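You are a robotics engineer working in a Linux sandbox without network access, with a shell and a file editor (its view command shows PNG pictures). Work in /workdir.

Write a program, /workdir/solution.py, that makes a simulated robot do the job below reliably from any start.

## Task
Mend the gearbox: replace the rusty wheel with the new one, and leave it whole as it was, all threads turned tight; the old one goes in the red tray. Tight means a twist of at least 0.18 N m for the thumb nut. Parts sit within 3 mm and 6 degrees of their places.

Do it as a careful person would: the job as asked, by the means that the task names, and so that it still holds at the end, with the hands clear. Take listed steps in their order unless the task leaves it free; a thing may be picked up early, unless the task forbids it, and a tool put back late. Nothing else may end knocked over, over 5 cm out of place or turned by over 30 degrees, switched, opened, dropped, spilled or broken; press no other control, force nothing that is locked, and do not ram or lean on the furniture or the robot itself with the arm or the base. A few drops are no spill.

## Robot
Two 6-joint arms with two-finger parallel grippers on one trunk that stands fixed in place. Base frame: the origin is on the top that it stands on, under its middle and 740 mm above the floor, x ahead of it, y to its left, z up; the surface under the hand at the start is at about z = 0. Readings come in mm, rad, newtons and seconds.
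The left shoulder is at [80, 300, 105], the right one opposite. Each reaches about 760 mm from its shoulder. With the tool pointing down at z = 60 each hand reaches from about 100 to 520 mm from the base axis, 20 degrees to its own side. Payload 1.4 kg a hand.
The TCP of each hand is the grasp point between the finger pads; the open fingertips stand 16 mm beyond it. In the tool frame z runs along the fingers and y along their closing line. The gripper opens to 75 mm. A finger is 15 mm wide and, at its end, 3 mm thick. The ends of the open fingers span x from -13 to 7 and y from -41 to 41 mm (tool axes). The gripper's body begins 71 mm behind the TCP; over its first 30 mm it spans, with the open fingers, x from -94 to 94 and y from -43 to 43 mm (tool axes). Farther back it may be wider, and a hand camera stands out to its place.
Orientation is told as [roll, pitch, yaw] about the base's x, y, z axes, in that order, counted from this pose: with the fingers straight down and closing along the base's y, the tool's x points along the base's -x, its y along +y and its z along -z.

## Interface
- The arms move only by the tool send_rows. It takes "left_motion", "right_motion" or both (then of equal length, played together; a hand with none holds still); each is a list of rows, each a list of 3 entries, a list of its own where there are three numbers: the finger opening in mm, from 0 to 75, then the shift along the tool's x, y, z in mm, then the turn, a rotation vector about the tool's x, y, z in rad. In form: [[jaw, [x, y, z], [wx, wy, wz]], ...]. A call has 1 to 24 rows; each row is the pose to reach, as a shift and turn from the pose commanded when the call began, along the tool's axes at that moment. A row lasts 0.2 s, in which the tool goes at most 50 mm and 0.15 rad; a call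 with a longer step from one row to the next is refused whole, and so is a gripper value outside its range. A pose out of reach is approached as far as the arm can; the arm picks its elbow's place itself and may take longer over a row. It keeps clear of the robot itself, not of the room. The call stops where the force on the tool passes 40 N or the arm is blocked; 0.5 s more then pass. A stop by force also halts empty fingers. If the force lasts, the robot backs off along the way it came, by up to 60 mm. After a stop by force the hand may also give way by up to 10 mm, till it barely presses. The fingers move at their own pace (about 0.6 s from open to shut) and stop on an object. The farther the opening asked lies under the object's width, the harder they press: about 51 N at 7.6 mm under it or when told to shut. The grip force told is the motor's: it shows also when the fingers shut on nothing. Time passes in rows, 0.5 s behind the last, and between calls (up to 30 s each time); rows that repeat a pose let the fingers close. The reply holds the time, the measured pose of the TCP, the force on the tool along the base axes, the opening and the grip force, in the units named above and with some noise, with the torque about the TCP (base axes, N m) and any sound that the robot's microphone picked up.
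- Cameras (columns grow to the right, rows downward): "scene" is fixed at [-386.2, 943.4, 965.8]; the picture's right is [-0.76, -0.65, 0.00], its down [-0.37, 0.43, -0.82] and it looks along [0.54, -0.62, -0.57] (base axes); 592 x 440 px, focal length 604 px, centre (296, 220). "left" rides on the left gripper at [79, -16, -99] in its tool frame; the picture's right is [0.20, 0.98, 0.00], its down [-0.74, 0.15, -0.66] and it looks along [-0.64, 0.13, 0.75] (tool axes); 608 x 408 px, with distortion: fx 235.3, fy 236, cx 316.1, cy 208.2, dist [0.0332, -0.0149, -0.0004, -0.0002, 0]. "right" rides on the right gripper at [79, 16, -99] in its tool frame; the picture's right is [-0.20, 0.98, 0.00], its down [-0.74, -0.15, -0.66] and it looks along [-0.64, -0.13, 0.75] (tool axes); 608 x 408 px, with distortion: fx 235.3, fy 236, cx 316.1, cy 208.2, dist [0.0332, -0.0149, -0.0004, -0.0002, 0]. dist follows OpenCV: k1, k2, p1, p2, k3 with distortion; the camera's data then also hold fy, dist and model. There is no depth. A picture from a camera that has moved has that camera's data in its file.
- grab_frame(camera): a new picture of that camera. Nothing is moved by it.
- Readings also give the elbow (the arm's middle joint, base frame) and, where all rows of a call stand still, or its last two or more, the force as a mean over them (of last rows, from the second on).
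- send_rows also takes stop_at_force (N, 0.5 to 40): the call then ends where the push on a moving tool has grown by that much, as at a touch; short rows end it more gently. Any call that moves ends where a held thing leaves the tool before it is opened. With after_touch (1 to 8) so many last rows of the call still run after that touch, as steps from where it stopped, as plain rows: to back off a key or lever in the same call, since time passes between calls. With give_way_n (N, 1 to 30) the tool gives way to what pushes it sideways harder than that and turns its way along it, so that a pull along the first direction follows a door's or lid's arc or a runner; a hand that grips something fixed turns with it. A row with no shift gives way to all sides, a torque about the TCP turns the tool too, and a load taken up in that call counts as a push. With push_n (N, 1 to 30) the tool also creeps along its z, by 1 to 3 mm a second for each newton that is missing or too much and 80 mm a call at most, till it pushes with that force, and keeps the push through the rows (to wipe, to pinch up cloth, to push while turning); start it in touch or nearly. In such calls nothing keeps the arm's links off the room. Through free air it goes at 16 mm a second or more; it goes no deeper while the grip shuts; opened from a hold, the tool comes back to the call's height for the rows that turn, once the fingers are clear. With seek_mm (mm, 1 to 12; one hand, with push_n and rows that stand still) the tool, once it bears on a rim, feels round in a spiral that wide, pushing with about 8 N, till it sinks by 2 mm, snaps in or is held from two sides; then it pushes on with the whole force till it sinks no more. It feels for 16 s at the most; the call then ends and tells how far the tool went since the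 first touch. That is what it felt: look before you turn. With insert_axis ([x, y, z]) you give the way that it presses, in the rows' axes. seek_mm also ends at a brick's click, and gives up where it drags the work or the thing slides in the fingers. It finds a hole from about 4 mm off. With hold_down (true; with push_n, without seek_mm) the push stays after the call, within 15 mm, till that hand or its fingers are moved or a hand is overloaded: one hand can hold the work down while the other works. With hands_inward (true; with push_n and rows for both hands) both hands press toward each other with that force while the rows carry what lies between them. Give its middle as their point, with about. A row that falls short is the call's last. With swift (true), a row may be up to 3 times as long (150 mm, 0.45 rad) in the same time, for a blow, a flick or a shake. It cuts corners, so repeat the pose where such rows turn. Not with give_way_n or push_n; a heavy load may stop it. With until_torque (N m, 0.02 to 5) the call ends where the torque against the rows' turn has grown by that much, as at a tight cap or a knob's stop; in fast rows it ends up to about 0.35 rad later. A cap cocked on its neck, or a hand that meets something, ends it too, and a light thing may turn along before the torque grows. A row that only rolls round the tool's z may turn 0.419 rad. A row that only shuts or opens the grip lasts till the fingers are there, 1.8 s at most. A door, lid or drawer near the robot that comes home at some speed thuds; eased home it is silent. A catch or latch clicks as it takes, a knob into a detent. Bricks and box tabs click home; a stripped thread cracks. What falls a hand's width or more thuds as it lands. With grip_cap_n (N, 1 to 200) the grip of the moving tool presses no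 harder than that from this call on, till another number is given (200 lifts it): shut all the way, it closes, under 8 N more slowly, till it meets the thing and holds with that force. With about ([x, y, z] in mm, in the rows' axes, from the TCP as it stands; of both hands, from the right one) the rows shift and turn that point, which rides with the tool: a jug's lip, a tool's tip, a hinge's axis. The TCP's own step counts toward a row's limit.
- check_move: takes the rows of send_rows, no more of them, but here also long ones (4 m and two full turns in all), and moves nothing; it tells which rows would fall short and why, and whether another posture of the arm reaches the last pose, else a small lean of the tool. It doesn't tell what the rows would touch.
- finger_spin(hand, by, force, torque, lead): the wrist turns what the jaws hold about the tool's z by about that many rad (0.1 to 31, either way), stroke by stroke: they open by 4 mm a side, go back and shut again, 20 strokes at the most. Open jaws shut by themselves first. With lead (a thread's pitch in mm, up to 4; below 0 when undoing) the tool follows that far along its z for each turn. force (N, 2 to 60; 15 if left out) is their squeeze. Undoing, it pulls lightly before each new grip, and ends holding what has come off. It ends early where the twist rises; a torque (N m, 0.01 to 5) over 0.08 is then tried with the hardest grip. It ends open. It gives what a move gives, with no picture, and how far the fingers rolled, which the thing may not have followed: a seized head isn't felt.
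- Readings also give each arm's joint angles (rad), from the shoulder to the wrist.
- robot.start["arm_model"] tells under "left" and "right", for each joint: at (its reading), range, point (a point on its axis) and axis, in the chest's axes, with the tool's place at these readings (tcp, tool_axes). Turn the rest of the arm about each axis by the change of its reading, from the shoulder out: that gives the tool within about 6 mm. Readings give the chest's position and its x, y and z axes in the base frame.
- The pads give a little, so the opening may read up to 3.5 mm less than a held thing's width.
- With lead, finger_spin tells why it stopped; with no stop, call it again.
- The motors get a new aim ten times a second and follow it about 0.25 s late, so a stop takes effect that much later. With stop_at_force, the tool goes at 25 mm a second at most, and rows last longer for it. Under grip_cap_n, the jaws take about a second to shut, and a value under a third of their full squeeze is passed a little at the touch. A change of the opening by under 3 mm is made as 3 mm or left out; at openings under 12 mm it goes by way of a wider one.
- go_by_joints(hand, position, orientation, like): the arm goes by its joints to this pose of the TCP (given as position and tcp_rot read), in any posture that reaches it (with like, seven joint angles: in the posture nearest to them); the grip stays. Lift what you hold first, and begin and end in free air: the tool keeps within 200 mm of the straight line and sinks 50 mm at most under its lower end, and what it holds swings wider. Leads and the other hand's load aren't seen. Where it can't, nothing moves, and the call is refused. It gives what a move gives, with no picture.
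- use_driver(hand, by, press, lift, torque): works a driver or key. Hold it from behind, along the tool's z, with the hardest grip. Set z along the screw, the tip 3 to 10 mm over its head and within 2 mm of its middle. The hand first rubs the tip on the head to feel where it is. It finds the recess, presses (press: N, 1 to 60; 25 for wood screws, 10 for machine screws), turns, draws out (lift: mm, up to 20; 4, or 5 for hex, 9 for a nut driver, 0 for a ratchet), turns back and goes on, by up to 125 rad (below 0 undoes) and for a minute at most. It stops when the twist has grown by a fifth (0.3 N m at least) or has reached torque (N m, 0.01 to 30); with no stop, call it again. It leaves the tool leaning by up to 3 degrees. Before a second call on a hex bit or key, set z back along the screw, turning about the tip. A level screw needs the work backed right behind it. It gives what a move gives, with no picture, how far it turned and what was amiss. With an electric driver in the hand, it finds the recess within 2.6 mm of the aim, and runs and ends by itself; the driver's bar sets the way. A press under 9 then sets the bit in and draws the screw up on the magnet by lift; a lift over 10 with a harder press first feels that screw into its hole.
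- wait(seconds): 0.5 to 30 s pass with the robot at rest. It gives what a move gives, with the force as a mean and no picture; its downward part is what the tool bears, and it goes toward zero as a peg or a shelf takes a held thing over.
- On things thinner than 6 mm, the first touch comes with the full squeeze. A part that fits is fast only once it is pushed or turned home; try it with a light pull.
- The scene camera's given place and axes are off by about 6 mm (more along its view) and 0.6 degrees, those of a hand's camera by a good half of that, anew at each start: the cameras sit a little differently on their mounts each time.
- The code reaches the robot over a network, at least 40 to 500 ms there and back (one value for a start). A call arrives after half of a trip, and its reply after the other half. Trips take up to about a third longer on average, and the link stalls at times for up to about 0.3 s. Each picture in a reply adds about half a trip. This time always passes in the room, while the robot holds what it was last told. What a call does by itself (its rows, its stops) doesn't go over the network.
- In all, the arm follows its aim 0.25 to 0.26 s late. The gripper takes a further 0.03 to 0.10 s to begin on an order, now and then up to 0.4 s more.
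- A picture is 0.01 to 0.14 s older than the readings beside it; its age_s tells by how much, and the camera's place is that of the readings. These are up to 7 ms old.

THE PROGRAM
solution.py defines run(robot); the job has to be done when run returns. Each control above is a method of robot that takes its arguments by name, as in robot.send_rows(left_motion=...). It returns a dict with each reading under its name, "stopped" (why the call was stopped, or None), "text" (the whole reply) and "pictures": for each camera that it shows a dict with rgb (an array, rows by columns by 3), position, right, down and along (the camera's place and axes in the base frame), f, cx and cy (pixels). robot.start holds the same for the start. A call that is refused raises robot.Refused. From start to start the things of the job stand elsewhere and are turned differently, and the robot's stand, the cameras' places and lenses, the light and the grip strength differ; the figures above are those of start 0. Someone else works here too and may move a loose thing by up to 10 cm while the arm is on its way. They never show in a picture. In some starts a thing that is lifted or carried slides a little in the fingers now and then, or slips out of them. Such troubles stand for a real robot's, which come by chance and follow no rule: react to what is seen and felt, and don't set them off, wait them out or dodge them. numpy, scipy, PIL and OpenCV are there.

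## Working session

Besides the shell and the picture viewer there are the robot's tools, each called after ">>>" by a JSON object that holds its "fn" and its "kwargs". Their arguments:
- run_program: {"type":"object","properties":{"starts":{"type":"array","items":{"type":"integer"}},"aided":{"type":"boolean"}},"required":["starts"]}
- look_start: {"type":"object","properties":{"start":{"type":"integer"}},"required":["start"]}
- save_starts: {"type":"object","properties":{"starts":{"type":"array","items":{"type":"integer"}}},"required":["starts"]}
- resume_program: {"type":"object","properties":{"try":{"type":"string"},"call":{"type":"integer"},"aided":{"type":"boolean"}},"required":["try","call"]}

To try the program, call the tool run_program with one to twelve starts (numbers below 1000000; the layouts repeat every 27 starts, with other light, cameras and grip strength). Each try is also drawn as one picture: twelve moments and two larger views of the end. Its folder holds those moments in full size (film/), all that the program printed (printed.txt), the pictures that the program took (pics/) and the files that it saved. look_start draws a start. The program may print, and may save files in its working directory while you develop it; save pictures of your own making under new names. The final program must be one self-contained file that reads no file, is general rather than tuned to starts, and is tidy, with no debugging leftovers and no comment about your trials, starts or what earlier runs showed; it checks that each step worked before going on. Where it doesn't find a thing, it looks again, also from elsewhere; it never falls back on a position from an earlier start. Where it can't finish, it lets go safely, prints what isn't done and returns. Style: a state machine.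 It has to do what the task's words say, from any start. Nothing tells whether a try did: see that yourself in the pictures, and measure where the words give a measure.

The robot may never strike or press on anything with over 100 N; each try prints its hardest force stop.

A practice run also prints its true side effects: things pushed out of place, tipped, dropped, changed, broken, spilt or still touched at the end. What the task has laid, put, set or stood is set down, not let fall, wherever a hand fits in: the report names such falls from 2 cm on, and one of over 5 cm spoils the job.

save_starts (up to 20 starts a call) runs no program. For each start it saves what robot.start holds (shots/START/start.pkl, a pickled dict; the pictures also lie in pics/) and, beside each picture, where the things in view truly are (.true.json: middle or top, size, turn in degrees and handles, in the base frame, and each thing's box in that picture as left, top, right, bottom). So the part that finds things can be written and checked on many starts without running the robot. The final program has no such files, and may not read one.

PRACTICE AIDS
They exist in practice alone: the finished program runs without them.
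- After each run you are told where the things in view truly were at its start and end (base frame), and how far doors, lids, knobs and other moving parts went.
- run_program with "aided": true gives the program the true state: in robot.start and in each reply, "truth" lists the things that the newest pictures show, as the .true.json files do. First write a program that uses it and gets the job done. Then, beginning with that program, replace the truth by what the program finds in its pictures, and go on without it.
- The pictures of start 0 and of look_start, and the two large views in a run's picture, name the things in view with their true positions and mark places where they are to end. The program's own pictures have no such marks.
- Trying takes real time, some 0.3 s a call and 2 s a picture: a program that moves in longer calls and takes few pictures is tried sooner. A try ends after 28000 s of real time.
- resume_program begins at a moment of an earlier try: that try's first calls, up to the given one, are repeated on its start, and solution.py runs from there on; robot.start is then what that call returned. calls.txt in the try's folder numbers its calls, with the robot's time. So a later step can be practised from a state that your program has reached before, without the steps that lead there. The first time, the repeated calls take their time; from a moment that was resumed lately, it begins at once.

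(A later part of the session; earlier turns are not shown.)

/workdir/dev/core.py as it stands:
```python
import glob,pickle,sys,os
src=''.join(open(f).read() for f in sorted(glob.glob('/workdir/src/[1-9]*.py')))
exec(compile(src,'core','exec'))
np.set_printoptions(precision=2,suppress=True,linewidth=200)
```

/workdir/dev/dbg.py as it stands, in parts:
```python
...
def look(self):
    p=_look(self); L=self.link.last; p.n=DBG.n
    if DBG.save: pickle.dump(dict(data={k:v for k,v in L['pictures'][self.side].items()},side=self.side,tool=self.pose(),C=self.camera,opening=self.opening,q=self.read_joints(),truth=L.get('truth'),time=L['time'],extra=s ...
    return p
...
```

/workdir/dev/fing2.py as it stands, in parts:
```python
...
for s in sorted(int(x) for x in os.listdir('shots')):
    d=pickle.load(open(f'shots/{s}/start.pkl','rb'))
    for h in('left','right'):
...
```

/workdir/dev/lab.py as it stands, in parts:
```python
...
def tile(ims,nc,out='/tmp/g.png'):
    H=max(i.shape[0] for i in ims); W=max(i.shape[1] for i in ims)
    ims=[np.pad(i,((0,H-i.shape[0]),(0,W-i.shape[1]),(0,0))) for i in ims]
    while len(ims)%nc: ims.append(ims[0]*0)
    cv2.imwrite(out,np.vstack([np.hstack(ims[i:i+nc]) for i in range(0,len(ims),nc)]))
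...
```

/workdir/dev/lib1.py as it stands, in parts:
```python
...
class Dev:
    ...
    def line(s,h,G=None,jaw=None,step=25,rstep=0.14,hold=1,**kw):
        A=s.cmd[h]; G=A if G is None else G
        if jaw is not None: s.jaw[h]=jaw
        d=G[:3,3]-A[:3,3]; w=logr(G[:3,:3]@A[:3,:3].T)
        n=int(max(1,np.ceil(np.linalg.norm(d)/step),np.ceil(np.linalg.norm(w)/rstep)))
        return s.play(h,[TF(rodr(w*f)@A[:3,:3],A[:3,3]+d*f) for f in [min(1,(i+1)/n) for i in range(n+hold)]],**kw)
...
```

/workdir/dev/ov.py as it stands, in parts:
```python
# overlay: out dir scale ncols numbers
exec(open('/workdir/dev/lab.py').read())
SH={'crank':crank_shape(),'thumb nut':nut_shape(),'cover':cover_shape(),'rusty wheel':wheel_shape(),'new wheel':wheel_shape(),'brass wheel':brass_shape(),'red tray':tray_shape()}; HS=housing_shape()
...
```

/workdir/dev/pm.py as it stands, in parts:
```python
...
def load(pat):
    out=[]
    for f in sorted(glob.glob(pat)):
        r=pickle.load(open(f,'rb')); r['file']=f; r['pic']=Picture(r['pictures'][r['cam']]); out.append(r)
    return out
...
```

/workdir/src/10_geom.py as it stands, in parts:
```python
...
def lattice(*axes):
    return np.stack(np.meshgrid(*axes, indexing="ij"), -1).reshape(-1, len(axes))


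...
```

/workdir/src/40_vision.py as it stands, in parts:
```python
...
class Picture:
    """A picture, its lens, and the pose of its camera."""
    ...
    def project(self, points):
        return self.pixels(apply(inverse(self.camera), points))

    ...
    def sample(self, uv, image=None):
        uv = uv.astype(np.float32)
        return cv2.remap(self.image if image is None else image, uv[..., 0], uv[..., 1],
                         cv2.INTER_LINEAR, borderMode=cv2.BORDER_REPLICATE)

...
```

View /tmp/g.png

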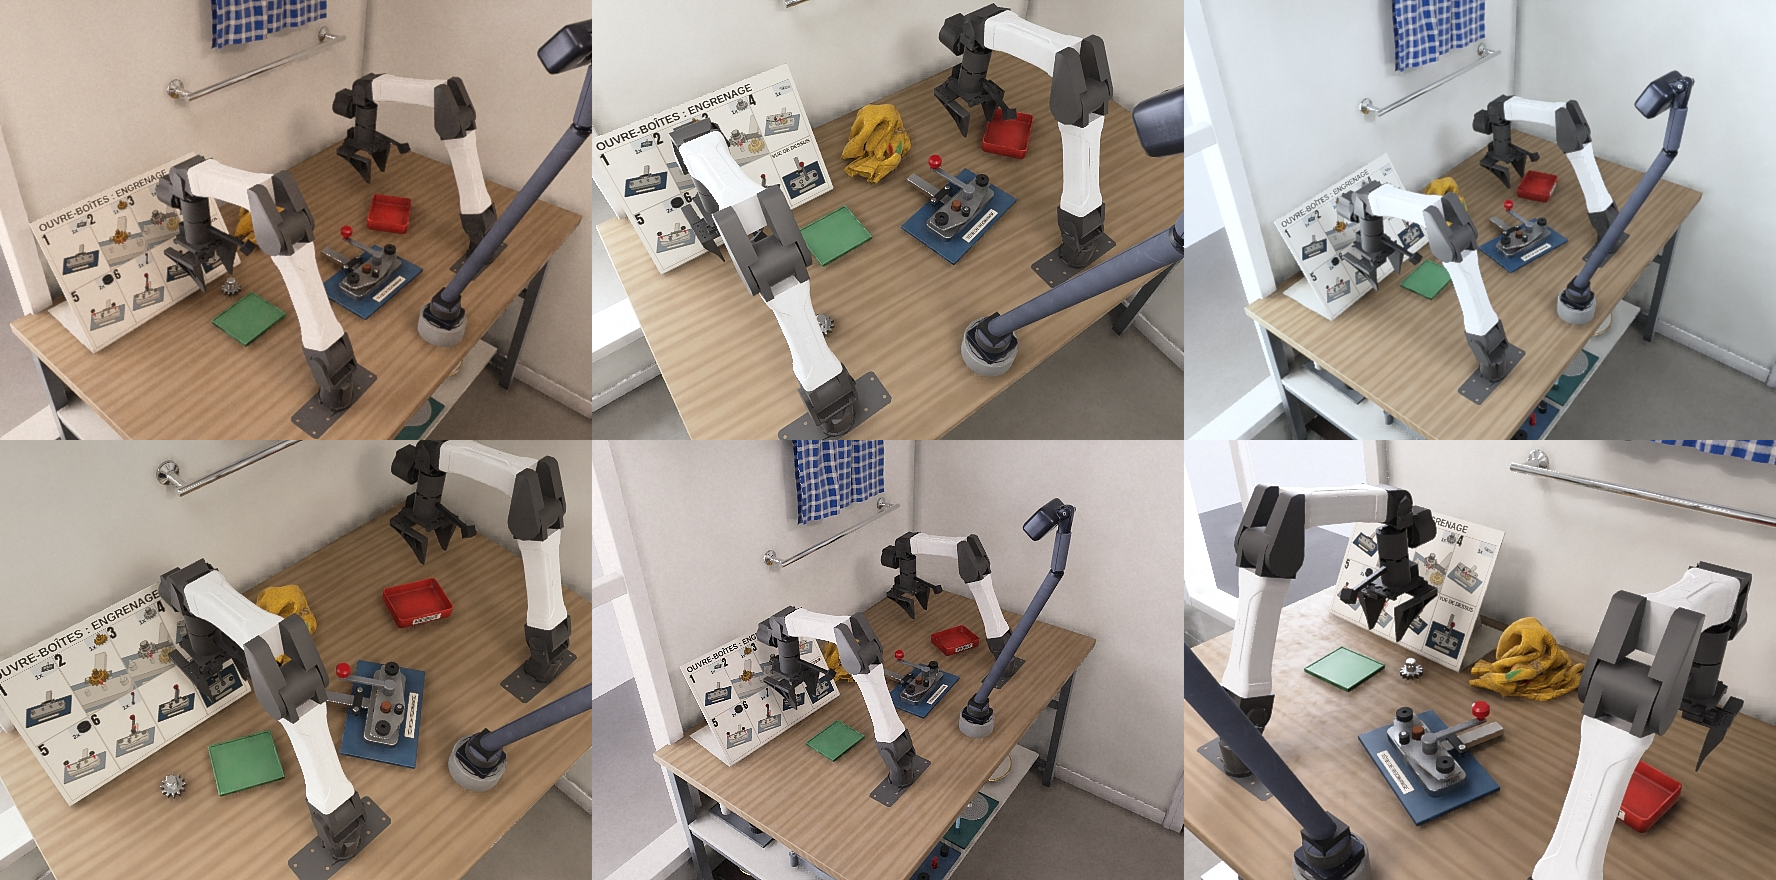

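```bash
cd /workdir && cat > /tmp/w.py <<'E'
exec(open('/workdir/dev/lab.py').read())
ims=[]
for s in (0,4,18,21,13,8):
    S=pickle.load(open(f'shots/{s}/start.pkl','rb')); D=S['pictures']['scene']; p=Picture(D)
    g=lattice(np.arange(-150,851,2.5)[::-1],np.arange(-900,901,2.5)[::-1],[0]).reshape(401,721,3)
    im=p.sample(p.project(g))[:,:,::-1].astype(np.uint8).copy()
    for y in range(-800,801,100):
        c=int((900-y)/2.5); cv2.line(im,(c,0),(c,400),(255,0,0),1); cv2.putText(im,str(y),(c-14,12),0,.35,(0,0,255),1)
    for x in range(0,801,100):
        r=int((850-x)/2.5); cv2.line(im,(0,r),(720,r),(255,0,0),1); cv2.putText(im,str(x),(0,r),0,.35,(0,0,255),1)
    cv2.putText(im,str(s),(30,40),0,1,(0,255,255),2)
    ims.append(im)
tile(ims,2)
E
python3 /tmp/w.py
```

```text
(no output)
```

View /tmp/g.png

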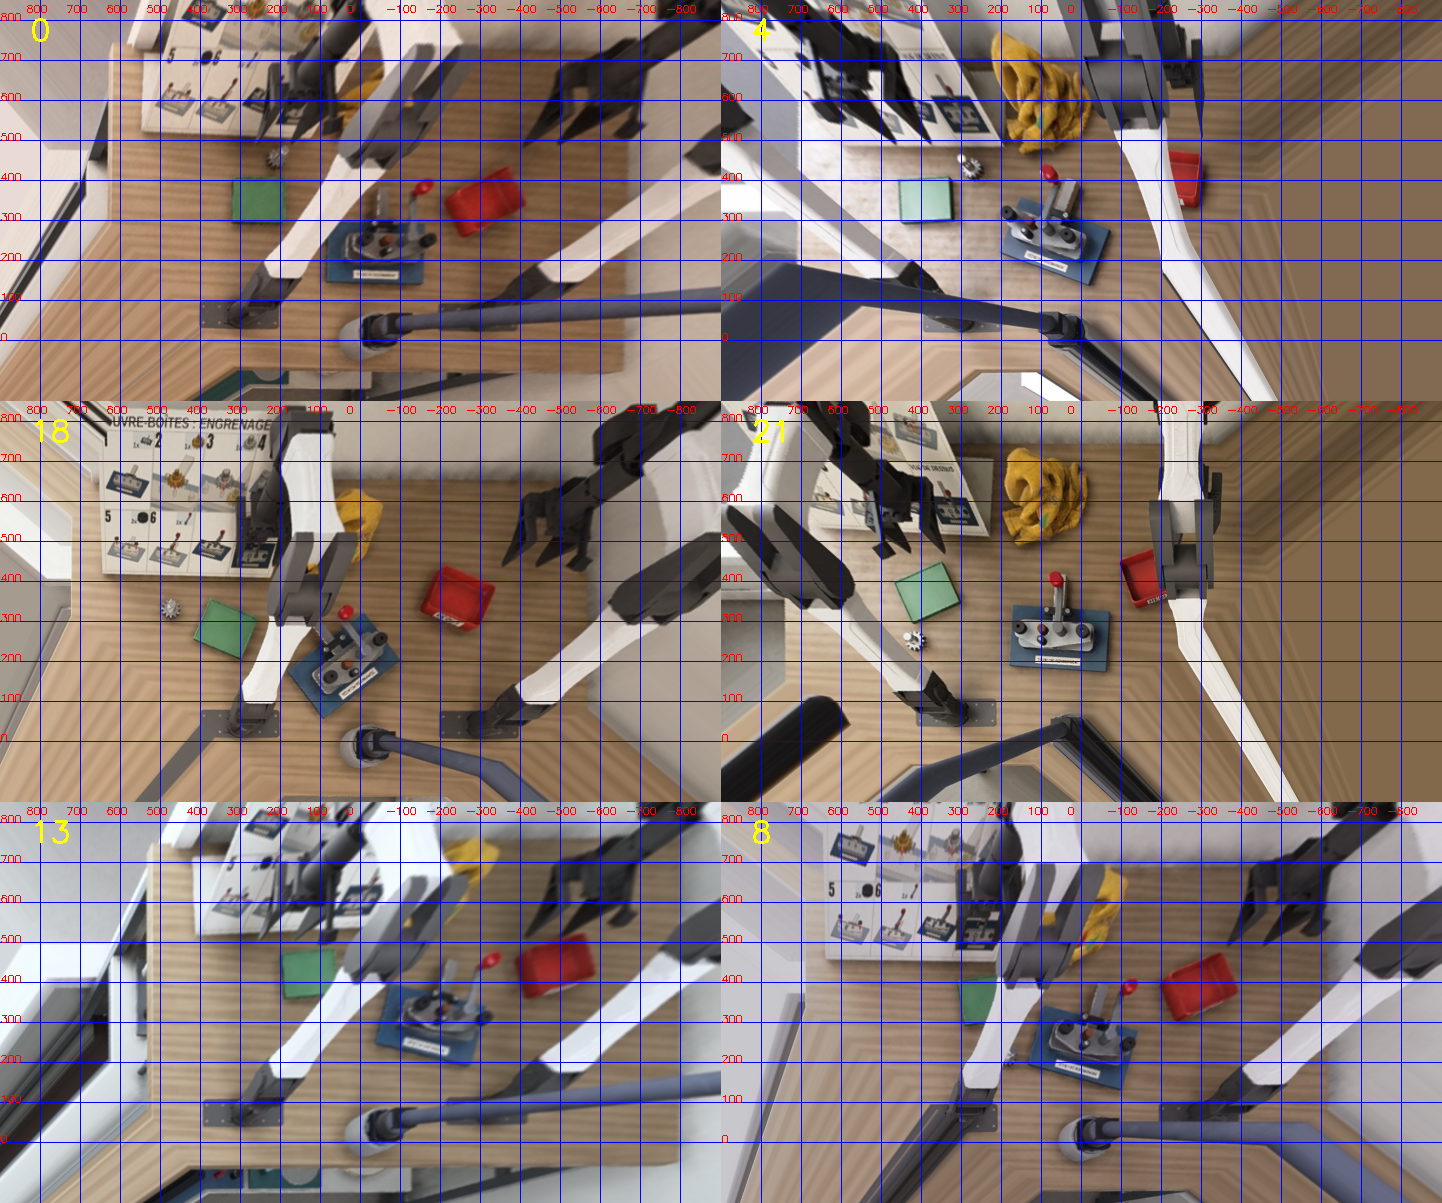

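```bash
cd /workdir && awk '/> nuts_on/{f=1} f' runs/016_start3/printed.txt | grep -v "find_box\|fit_held\|spot\|squeeze" | cut -c1-215 | sed 's/the commanded pose is now the measured one//' | head -150
```

```text
[312 530s] > nuts_on
[312 530s]  > pick thumb nut .
[312 530s]   < choose_grip thumb nut . (0.00, 0.19, -0.19, 0.38, 0.55) = (left, <0.0,0.0,19.5 y90.0 t0.0>) 
[314 537s]   < travel left <329.9,400.3,64.5 y10.4 t0.2> 43 = None l p=[331.4 399.5  66.1] hd=0.18 tilt=0.01 lead=[-1.3  0.6 -1.4] F=[0.5, -0.3, 0.2] Mz=0.04 jaw=43.0
[320 540s]   < close_in left thumb nut <0.0,0.0,19.5 y90.0 t0.0> = True l p=[330.9 400.3  19.6] hd=0.27 tilt=0.01 lead=[-0.1 -0.9 -2.3] F=[0.4, -0.7, 1.8] Mz=-0.03 jaw=43.0
[324 545s]   < draw_up thumb nut 11.88 = True l p=[329.6 399.6  32.1] hd=0.28 tilt=0.02 lead=[ 1.  -0.3  3.1] F=[-0.1, -0.4, -1.8] Mz=-0.03 jaw=28.6 under=13.6
[324 545s]  > insert thumb nut <-74.0,0.0,46.2 y-30.0 t0.0> 54.20
[325 550s]   < travel left <166.5,71.5,94.5 y-36.5 t0.1> = None l p=[165.2  73.1  93.8] hd=-0.64 tilt=0.01 lead=[ 1.4 -1.6  0.6] F=[-1.0, 1.2, -0.6] Mz=0.01 jaw=28.6
[339 560s]   < line_up thumb nut <-74.0,0.0,46.2 y-30.0 t0.0> 60.50 = None l p=[166.4  71.8  78.7] hd=-0.64 tilt=0.00 lead=[ 1.2 -2.   3.2] F=[-0.6, 0.3, -0.8] Mz=0.0 jaw=28.6 under=60.3
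[343 569s]   < wiggle 2.40 0.06 = True l p=[165.9  71.3  72.9] hd=-0.65 tilt=0.01 lead=[ 1.6 -1.5 -3.7] F=[-0.3, -0.9, 4.8] Mz=0.03 jaw=28.6
[344 570s]   < sink thumb nut 54.20 6.00 = True l p=[165.8  71.3  72.7] hd=-0.65 tilt=0.01 lead=[ 1.6 -1.4 -6.1] F=[1.8, -1.1, 6.4] Mz=-0.04 jaw=28.6 under=54.2
[344 570s]  > screw_down left thumb nut
[345 573s]   < twirl [166.78  71.74  72.7 ] -0.65 -3.23 -0.51 = True l p=[167.4  70.8  72.7] hd=3.06 tilt=0.00 lead=[-0.7  0.9 -0.5] F=[0.4, 0.2, 2.1] Mz=0.07 jaw=28.4
[347 577s]   < twirl [166.78  71.74  73.19] -3.22 0.97 = True l p=[167.8  71.3  72.3] hd=0.96 tilt=0.00 lead=[-0.9  0.4  0.8] F=[2.5, -2.0, 1.6] Mz=-0.03 jaw=41.4
[348 578s]   < regrip left thumb nut -3.22 0.97 = None l p=[167.   72.3  72.1] hd=0.96 tilt=0.00 lead=[-0.1 -0.6  1.1] F=[1.3, -1.3, 0.3] Mz=0.01 jaw=28.4
[349 582s]   < twirl [166.78  71.74  72.19] 0.97 -3.23 -0.84 = True l p=[165.3  71.1  71.9] hd=3.06 tilt=0.01 lead=[ 1.4  0.9 -0.6] F=[-0.4, -2.8, 1.3] Mz=0.04 jaw=28.3
[351 586s]   < twirl [166.78  71.74  72.35] -3.22 0.97 = True l p=[169.1  70.6  71.9] hd=0.97 tilt=0.01 lead=[-2.2  1.1  0.5] F=[0.3, 1.4, 0.0] Mz=-0.06 jaw=41.3
[352 587s]   < regrip left thumb nut -3.22 0.97 = None l p=[166.8  72.   72.4] hd=0.96 tilt=0.00 lead=[-0.  -0.4 -0. ] F=[0.7, -0.6, 1.3] Mz=-0.04 jaw=28.2
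[353 590s]   < twirl [166.78  71.74  71.35] 0.97 -3.23 -0.84 = True l p=[165.2  70.7  71.9] hd=3.06 tilt=0.01 lead=[ 1.5  1.  -1.4] F=[-2.2, 1.7, 4.0] Mz=0.06 jaw=28.1
[355 595s]   < twirl [166.78  71.74  71.52] -3.22 0.97 = True l p=[168.7  70.8  71.4] hd=0.96 tilt=0.00 lead=[-1.8  1.   0.2] F=[2.5, -3.0, 0.9] Mz=-0.04 jaw=41.0
[356 596s]   < regrip left thumb nut -3.22 0.97 = None l p=[166.9  72.1  71.2] hd=0.96 tilt=0.00 lead=[-0.1 -0.4  0.5] F=[1.9, -1.7, 0.6] Mz=-0.01 jaw=28.0
[357 599s]   < twirl [166.78  71.74  70.52] 0.97 -3.23 -0.84 = True l p=[165.1  70.7  71. ] hd=3.05 tilt=0.01 lead=[ 1.6  0.9 -1.2] F=[1.4, -6.3, 3.3] Mz=0.13 jaw=28.0
[359 604s]   < twirl [166.78  71.74  70.68] -3.23 0.97 = True l p=[168.   72.   69.9] hd=0.96 tilt=0.00 lead=[-1.  -0.3  0.8] F=[1.2, -1.4, 1.4] Mz=-0.05 jaw=41.0
[360 605s]   < regrip left thumb nut -3.23 0.97 = None l p=[166.9  72.3  70. ] hd=0.97 tilt=0.00 lead=[ 0.1 -0.6  0.7] F=[2.6, -0.8, -0.2] Mz=-0.04 jaw=27.8
[361 608s]   < twirl [166.78  71.74  69.68] 0.97 -3.23 -0.84 = True l p=[164.6  70.7  69.8] hd=3.05 tilt=0.01 lead=[ 2.   0.9 -0.9] F=[-1.2, 2.8, 0.2] Mz=0.14 jaw=27.8
[363 612s]   < twirl [166.78  71.74  69.84] -3.23 0.97 = True l p=[168.2  70.6  69.1] hd=0.96 tilt=0.01 lead=[-1.4  1.   0.8] F=[2.3, -2.3, 1.7] Mz=-0.03 jaw=40.9
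[364 614s]   < regrip left thumb nut -3.23 0.97 = None l p=[166.6  71.9  69.1] hd=0.96 tilt=0.00 lead=[ 0.3 -0.2  0.8] F=[1.6, -1.4, 0.0] Mz=-0.01 jaw=27.8
[365 617s]   < twirl [166.78  71.74  68.84] 0.97 -3.23 -0.84 = True l p=[165.4  70.6  68.8] hd=3.06 tilt=0.00 lead=[ 1.3  1.1 -0.8] F=[-0.1, 1.0, 0.1] Mz=0.1 jaw=27.8
[367 621s]   < twirl [166.78  71.74  69.01] -3.23 0.97 = True l p=[168.3  70.9  69.3] hd=0.96 tilt=0.01 lead=[-1.5  0.7 -0.2] F=[1.9, -3.2, 1.3] Mz=-0.06 jaw=40.9
[368 622s]   < regrip left thumb nut -3.23 0.97 = None l p=[166.7  72.1  68.7] hd=0.96 tilt=0.00 lead=[ 0.1 -0.5  0.5] F=[2.3, -1.8, 0.9] Mz=-0.04 jaw=27.8
[369 626s]   < twirl [166.78  71.74  68.01] 0.97 -3.23 -0.84 = True l p=[165.4  71.1  68.2] hd=3.06 tilt=0.01 lead=[ 1.2  0.6 -0.9] F=[1.0, -2.1, 2.7] Mz=0.06 jaw=27.8
[371 630s]   < twirl [166.78  71.74  68.17] -3.22 0.97 = True l p=[167.4  71.2  68.7] hd=0.96 tilt=0.00 lead=[-0.6  0.5 -0.5] F=[1.9, -3.6, 1.8] Mz=-0.03 jaw=40.9
[372 631s]   < regrip left thumb nut -3.22 0.97 = None l p=[166.9  71.8  68.2] hd=0.96 tilt=0.00 lead=[-0.1 -0.3  0. ] F=[1.0, -0.7, 1.5] Mz=0.06 jaw=27.8
[373 634s]   < twirl [166.78  71.74  67.17] 0.97 -3.23 -0.84 = True l p=[166.3  71.2  67.8] hd=3.06 tilt=0.00 lead=[ 0.4  0.6 -1.3] F=[-0.4, 1.8, -2.6] Mz=0.13 jaw=27.8
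[375 639s]   < twirl [166.78  71.74  67.34] -3.23 0.97 = True l p=[167.3  71.4  67.2] hd=0.97 tilt=0.00 lead=[-0.6  0.3  0.2] F=[-0.4, 0.6, -1.2] Mz=-0.05 jaw=40.9
[376 640s]   < regrip left thumb nut -3.23 0.97 = None l p=[166.7  72.   67.1] hd=0.97 tilt=0.00 lead=[-0.1 -0.1  0.2] F=[0.2, -0.2, -0.3] Mz=0.02 jaw=27.8
[377 643s]   < twirl [166.78  71.74  66.34] 0.97 -3.23 -0.84 = True l p=[165.6  70.7  66.8] hd=3.06 tilt=0.01 lead=[ 1.1  1.1 -1.3] F=[0.1, -1.6, 4.6] Mz=0.12 jaw=27.8
[379 648s]   < twirl [166.78  71.74  66.5 ] -3.23 0.97 = True l p=[167.8  71.9  66.6] hd=0.97 tilt=0.00 lead=[-1.1 -0.2 -0.1] F=[2.4, -4.1, 1.2] Mz=0.05 jaw=40.9
[380 649s]   < regrip left thumb nut -3.23 0.97 = None l p=[167.1  72.4  66.3] hd=0.97 tilt=0.00 lead=[-0.2 -0.7  0.3] F=[0.8, -2.5, 0.2] Mz=-0.04 jaw=27.8
[381 651s]   !! send_rows: stopped in row 8 (left hand): the torque grew by the amount asked; 
[381 651s]   < twirl [166.78  71.74  65.5 ] 0.97 -3.23 -0.80 = False l p=[167.7  69.8  66.6] hd=-0.85 tilt=0.02 lead=[0. 0. 0.] F=[2.3, -0.2, 0.3] Mz=-0.4 jaw=27.8
[384 655s]   < tighten left thumb nut -0.85 = (-1.03, True) l p=[166.6  69.5  66.4] hd=-0.93 tilt=0.02 lead=[0.8 0.5 0.2] F=[1.5, 0.5, -0.6] Mz=0.47 jaw=27.8
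[387 658s]  < fit_mounted thumb nut . . . = (<-73.8,-0.0,45.7 y-30.1 t0.2>, 0.64) 
[387 658s]  < sits thumb nut . = True 
[387 658s]  > pick thumb nut .
[387 658s]   < choose_grip thumb nut . (0.00, 0.19, -0.19, 0.38, 0.55) = (right, <0.0,0.0,19.5 y-60.0 t0.0>) 
[390 664s]   < travel left <255.0,385.0,150.0 y22.9 t5.7> = None l p=[254.1 384.5 149.1] hd=0.40 tilt=0.10 lead=[0.9 0.7 0.9] F=[-1.4, -2.2, -1.5] Mz=0.01 jaw=43.0
[391 668s]   < travel right <328.7,-79.2,64.3 y46.6 t0.1> 43 = None r p=[330.3 -80.4  65.9] hd=0.81 tilt=0.00 lead=[-1.9  1.2 -1.7] F=[-0.5, -0.4, 0.1] Mz=-0.03 jaw=43.3
[408 680s]   < close_in right thumb nut <0.0,0.0,19.5 y-60.0 t0.0> = True r p=[327.6 -77.4  19.3] hd=0.94 tilt=0.01 lead=[-0.5  0.6  1.4] F=[1.4, 1.8, 0.0] Mz=-0.04 jaw=43.3
[411 684s]   < draw_up thumb nut 11.86 = True r p=[326.8 -78.5  30.7] hd=0.94 tilt=0.01 lead=[0.2 2.1 4.2] F=[-3.3, -2.6, -2.0] Mz=-0.04 jaw=28.2 under=11.2
[411 684s]  > insert thumb nut <74.0,0.0,46.2 y180.0 t0.0> 54.20
[412 687s]   < travel right <151.7,-75.3,95.5 y23.5 t0.0> = None r p=[154.2 -73.4  95.4] hd=0.41 tilt=0.00 lead=[-2.5 -2.   0. ] F=[0.7, 1.9, 1.1] Mz=0.0 jaw=28.2
[448 714s]   < line_up thumb nut <74.0,0.0,46.2 y180.0 t0.0> 60.50 = None r p=[151.5 -75.9  79.9] hd=0.41 tilt=0.00 lead=[-0.4  0.1  2.1] F=[-0.9, 0.1, 0.1] Mz=0.03 jaw=28.2 under=59.1
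[451 718s]   < sink thumb nut 54.20 6.00 = True r p=[150.4 -76.4  75. ] hd=0.41 tilt=0.01 lead=[ 0.7  0.9 -5.8] F=[0.8, 1.4, 4.5] Mz=-0.01 jaw=28.1 under=54.1
[451 718s]  > screw_down right thumb nut
[452 721s]   !! send_rows: stopped in row 7 (right hand): the torque grew by the amount asked; 
[452 721s]   < twirl [151.23 -75.73  72.7 ] 0.41 -0.92 -0.26 = False r p=[149.9 -74.9  74.9] hd=-0.66 tilt=0.00 lead=[0. 0. 0.] F=[-1.1, -1.5, -0.5] Mz=-0.02 jaw=28.1
[454 724s]   < twirl [151.23 -75.73  73.44] -0.66 1.08 = True r p=[151.7 -77.2  73.3] hd=1.09 tilt=0.00 lead=[-0.7  1.3  0.2] F=[0.0, 0.6, -0.2] Mz=-0.05 jaw=41.0
[455 726s]   < regrip right thumb nut -0.66 1.08 = None r p=[150.2 -76.7  73.3] hd=1.09 tilt=0.00 lead=[0.9 1.  0.2] F=[-0.6, -1.4, 0.0] Mz=-0.05 jaw=28.6
[467 740s]   < tighten right thumb nut 1.08 = (0.36, False) r p=[149.1 -75.7  73.1] hd=0.40 tilt=0.06 lead=[ 0.1 -0.3 -0.8] F=[2.3, -0.8, -0.1] Mz=0.1 jaw=28.7
[468 741s]   !! send_rows: stopped in row 3 (right hand): the torque grew by the amount asked; 
[468 741s]   < twirl [151.23 -75.73  72.44] 0.36 -0.92 -0.25 = False r p=[150.  -76.1  73.3] hd=0.32 tilt=0.01 lead=[0. 0. 0.] F=[-1.9, -0.4, -0.1] Mz=-0.12 jaw=28.4
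[480 756s]   < tighten right thumb nut 0.32 = (-0.40, False) r p=[149.9 -75.   73. ] hd=-0.37 tilt=0.08 lead=[-0.9 -1.3 -2.1] F=[2.2, 0.5, 1.6] Mz=0.07 jaw=28.2
[482 762s]   < twirl [151.23 -75.73  73.18] -0.40 3.28 = True r p=[151.1 -74.5  73.9] hd=-2.99 tilt=0.01 lead=[ 0.5 -1.1 -0.6] F=[0.0, 3.1, 0.7] Mz=0.0 jaw=41.2
[483 763s]   < regrip right thumb nut -0.40 3.28 = None r p=[151.6 -75.3  73.8] hd=-2.99 tilt=0.01 lead=[-0.3 -0.3 -0.4] F=[-0.7, 1.5, 0.6] Mz=0.0 jaw=28.2
[484 769s]   < twirl [151.23 -75.73  72.18] 3.28 -0.92 -0.84 = True r p=[152.3 -76.4  72.3] hd=-0.89 tilt=0.01 lead=[-1.2  0.5 -0.7] F=[-0.7, 2.5, 0.7] Mz=0.08 jaw=28.1
[486 775s]   < twirl [151.23 -75.73  72.35] -0.89 3.28 = True r p=[150.9 -73.9  72.6] hd=-2.98 tilt=0.01 lead=[ 0.6 -1.7 -0.2] F=[0.3, 3.6, 1.5] Mz=-0.03 jaw=41.0
[487 776s]   < regrip right thumb nut -0.89 3.28 = None r p=[151.4 -75.5  72.8] hd=-2.98 tilt=0.01 lead=[-0.1 -0.2 -0.3] F=[-0.8, 2.3, 0.4] Mz=-0.05 jaw=28.1
[488 783s]   < twirl [151.23 -75.73  71.35] 3.28 -0.92 -0.84 = True r p=[152.4 -76.3  71.3] hd=-0.88 tilt=0.01 lead=[-1.2  0.5 -0.3] F=[0.3, 0.7, 1.5] Mz=0.07 jaw=28.0
[490 790s]   < twirl [151.23 -75.73  71.51] -0.88 3.28 = True r p=[152.4 -74.3  71.4] hd=-2.99 tilt=0.00 lead=[-1.1 -1.5  0.1] F=[-2.0, 3.4, 1.6] Mz=-0.06 jaw=41.0
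[491 791s]   < regrip right thumb nut -0.88 3.28 = None r p=[151.9 -75.1  71.6] hd=-2.99 tilt=0.01 lead=[-0.7 -0.6 -0.1] F=[0.4, 2.0, 1.2] Mz=0.0 jaw=28.0
[492 797s]   < twirl [151.23 -75.73  70.51] 3.28 -0.92 -0.84 = True r p=[151.2 -75.8  70.1] hd=-0.89 tilt=0.01 lead=[-0.  -0.1 -0.1] F=[-0.3, -0.1, 0.0] Mz=0.06 jaw=28.0
[494 803s]   < twirl [151.23 -75.73  70.67] -0.89 3.28 = True r p=[151.9 -74.1  71.1] hd=-2.99 tilt=0.00 lead=[-0.5 -1.7 -0.4] F=[-0.7, 4.2, 1.2] Mz=-0.07 jaw=41.0
[495 804s]   < regrip right thumb nut -0.89 3.28 = None r p=[152.  -75.2  71.2] hd=-2.98 tilt=0.01 lead=[-0.7 -0.5 -0.5] F=[-1.3, 0.9, 0.4] Mz=-0.03 jaw=28.0
[496 811s]   < twirl [151.23 -75.73  69.67] 3.28 -0.92 -0.84 = True r p=[152.  -76.4  69.6] hd=-0.89 tilt=0.00 lead=[-0.9  0.5 -0.7] F=[1.1, 3.1, 2.2] Mz=0.06 jaw=28.0
[498 817s]   < twirl [151.23 -75.73  69.84] -0.89 3.28 = True r p=[151.5 -74.6  70. ] hd=-2.98 tilt=0.00 lead=[-0.2 -1.1 -0. ] F=[-1.0, 3.5, 1.7] Mz=-0.04 jaw=41.0
[499 818s]   < regrip right thumb nut -0.89 3.28 = None r p=[151.1 -75.6  69.6] hd=-2.98 tilt=0.01 lead=[ 0.2 -0.3  0.4] F=[0.1, 0.4, 0.0] Mz=-0.04 jaw=28.2
[500 825s]   < twirl [151.23 -75.73  68.84] 3.28 -0.92 -0.84 = True r p=[152.8 -76.9  67.9] hd=-0.89 tilt=0.01 lead=[-1.7  1.1  0.4] F=[-0.4, 2.4, 0.9] Mz=0.03 jaw=28.1
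[502 831s]   < twirl [151.23 -75.73  69.  ] -0.89 3.28 = True r p=[151.2 -74.6  69.3] hd=-2.99 tilt=0.00 lead=[ 0.2 -1.2 -0.3] F=[-1.2, -1.4, -0.9] Mz=-0.06 jaw=41.0
[503 833s]   < regrip right thumb nut -0.89 3.28 = None r p=[151.3 -75.5  69.1] hd=-2.99 tilt=0.00 lead=[-0.1 -0.3 -0.1] F=[-0.3, 1.2, 0.8] Mz=0.02 jaw=28.0
[504 839s]   < twirl [151.23 -75.73  68.  ] 3.28 -0.92 -0.84 = True r p=[151.4 -76.3  68. ] hd=-0.89 tilt=0.01 lead=[-0.3  0.5 -0.5] F=[-0.2, -1.5, -0.1] Mz=0.06 jaw=27.8
[506 845s]   < twirl [151.23 -75.73  68.17] -0.89 3.28 = True r p=[151.1 -74.9  68. ] hd=-2.99 tilt=0.01 lead=[ 0.3 -0.9  0.3] F=[0.3, 3.2, 0.9] Mz=-0.05 jaw=40.9
[507 846s]   < regrip right thumb nut -0.89 3.28 = None r p=[151.4 -75.6  67.9] hd=-2.99 tilt=0.01 lead=[-0.1 -0.1  0.5] F=[-0.3, 1.9, 1.1] Mz=-0.09 jaw=28.1
[508 852s]   < twirl [151.23 -75.73  67.17] 3.28 -0.92 -0.84 = True r p=[152.3 -76.5  66.4] hd=-0.89 tilt=0.01 lead=[-1.3  0.6  0.3] F=[1.2, 3.9, 0.9] Mz=0.02 jaw=28.1
[510 858s]   < twirl [151.23 -75.73  67.33] -0.89 3.28 = True r p=[151.6 -75.2  67.1] hd=-2.98 tilt=0.00 lead=[-0.3 -0.5  0.3] F=[-1.0, 3.8, 1.6] Mz=-0.06 jaw=41.0
[511 859s]   < regrip right thumb nut -0.89 3.28 = None r p=[151.3 -75.4  67. ] hd=-2.98 tilt=0.01 lead=[-0.1 -0.2  0.4] F=[-0.6, 1.2, -0.5] Mz=-0.06 jaw=28.1
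[512 866s]   < twirl [151.23 -75.73  66.33] 3.28 -0.92 -0.84 = True r p=[150.9 -76.   65.4] hd=-0.89 tilt=0.01 lead=[0.3 0.  0.3] F=[1.5, 1.9, 0.2] Mz=0.07 jaw=28.1
[514 872s]   < twirl [151.23 -75.73  66.5 ] -0.89 3.28 = True r p=[151.6 -74.1  67.1] hd=-2.99 tilt=0.00 lead=[-0.4 -1.8 -0.6] F=[-1.4, 2.7, -0.7] Mz=-0.08 jaw=41.0
[515 873s]   < regrip right thumb nut -0.89 3.28 = None r p=[152.  -75.3  67. ] hd=-2.98 tilt=0.01 lead=[-0.7 -0.5 -0.4] F=[-0.1, -0.3, 0.5] Mz=0.01 jaw=28.0
[516 876s]   !! send_rows: stopped in row 13 (right hand): the torque grew by the amount asked; 
[516 876s]   < twirl [151.23 -75.73  65.5 ] 3.28 -0.92 -0.80 = False r p=[151.  -74.8  65.7] hd=1.11 tilt=0.01 lead=[0. 0. 0.] F=[-1.4, 1.2, 0.9] Mz=-0.3 jaw=28.0
[520 881s]   < tighten right thumb nut 1.11 = (0.87, True) r p=[151.8 -75.8  65.9] hd=0.98 tilt=0.02 lead=[-1.4  0.8 -0.6] F=[1.9, 0.3, -0.8] Mz=0.47 jaw=28.0
[523 884s]  < fit_mounted thumb nut . . . = (<74.2,0.1,46.5 y-179.9 t0.1>, 0.53) 
[523 884s]  < sits thumb nut . = True 
[523 884s] > crank_on
[523 884s]  > pick crank .
[523 884s]   < choose_grip crank . (0.00, 0.19, -0.19, 0.38, 0.55) = (left, <0.0,0.0,20.5 y75.7 t0.0>) 
[526 891s]   < travel right <255.0,-385.0,150.0 y-22.9 t5.7> = None r p=[ 254.9 -383.7  149.5] hd=-0.40 tilt=0.11 lead=[ 0.2 -1.5  0.5] F=[-1.3, 0.9, -1.4] Mz=-0.06 jaw=43.0
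[527 895s]   < travel left <318.2,98.9,67.6 y-30.2 t10.8> 40 = None l p=[319.3 101.   69.2] hd=-0.53 tilt=0.18 lead=[-0.9 -2.  -1.6] F=[-0.3, 0.0, 0.4] Mz=0.02 jaw=39.8
[534 900s]   < close_in left crank <0.0,0.0,20.5 y75.7 t0.0> = True l p=[316.4  96.2  23.1] hd=-0.54 tilt=0.18 lead=[-0.8 -1.5 -1.7] F=[-0.8, 1.2, 1.0] Mz=0.0 jaw=39.8
[538 904s]   < draw_up crank 15.12 = True l p=[314.9  96.2  36. ] hd=-0.54 tilt=0.20 lead=[ 0.5 -1.2  5. ] F=[0.5, 0.3, -2.4] Mz=-0.01 jaw=24.8 under=16.1
[538 904s]  > insert crank <21.2,0.0,49.0 y0.1 t0.0> 49.00
[539 908s]   < travel left <156.5,-23.5,96.3 y-19.4 t0.2> = None l p=[157.  -23.5  95.4] hd=-0.34 tilt=0.00 lead=[-0.4 -0.   0.8] F=[2.6, -4.1, 1.5] Mz=-0.07 jaw=24.8
[565 926s]   < line_up crank <21.2,0.0,49.0 y0.1 t0.0> 66.00 = None l p=[156.6 -23.2  86.3] hd=-0.35 tilt=0.00 lead=[-0.  -1.5  3.7] F=[0.5, -0.8, -0.3] Mz=0.01 jaw=24.8 under=66.0
[573 936s]   < sink crank 49.00 20 = True l p=[156.1 -23.5  69.7] hd=-0.35 tilt=0.03 lead=[  0.5  -1.1 -19.2] F=[2.3, -2.9, 12.0] Mz=0.02 jaw=24.8 under=49.4
[579 942s]  < fit_mounted crank . . . = (<21.4,0.2,48.6 y-0.4 t0.5>, 0.44) 
[579 942s]  < sits crank . = True 
[579 942s] > inspect
[579 942s] > withdraw
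[580 947s]  < travel left <255.0,385.0,150.0 y22.9 t5.7> = None l p=[255.  384.9 149.2] hd=0.40 tilt=0.10 lead=[ 0.  -0.   0.7] F=[-0.2, -1.4, -0.9] Mz=0.05 jaw=39.8
The gearbox is mended.


END 947.4
```

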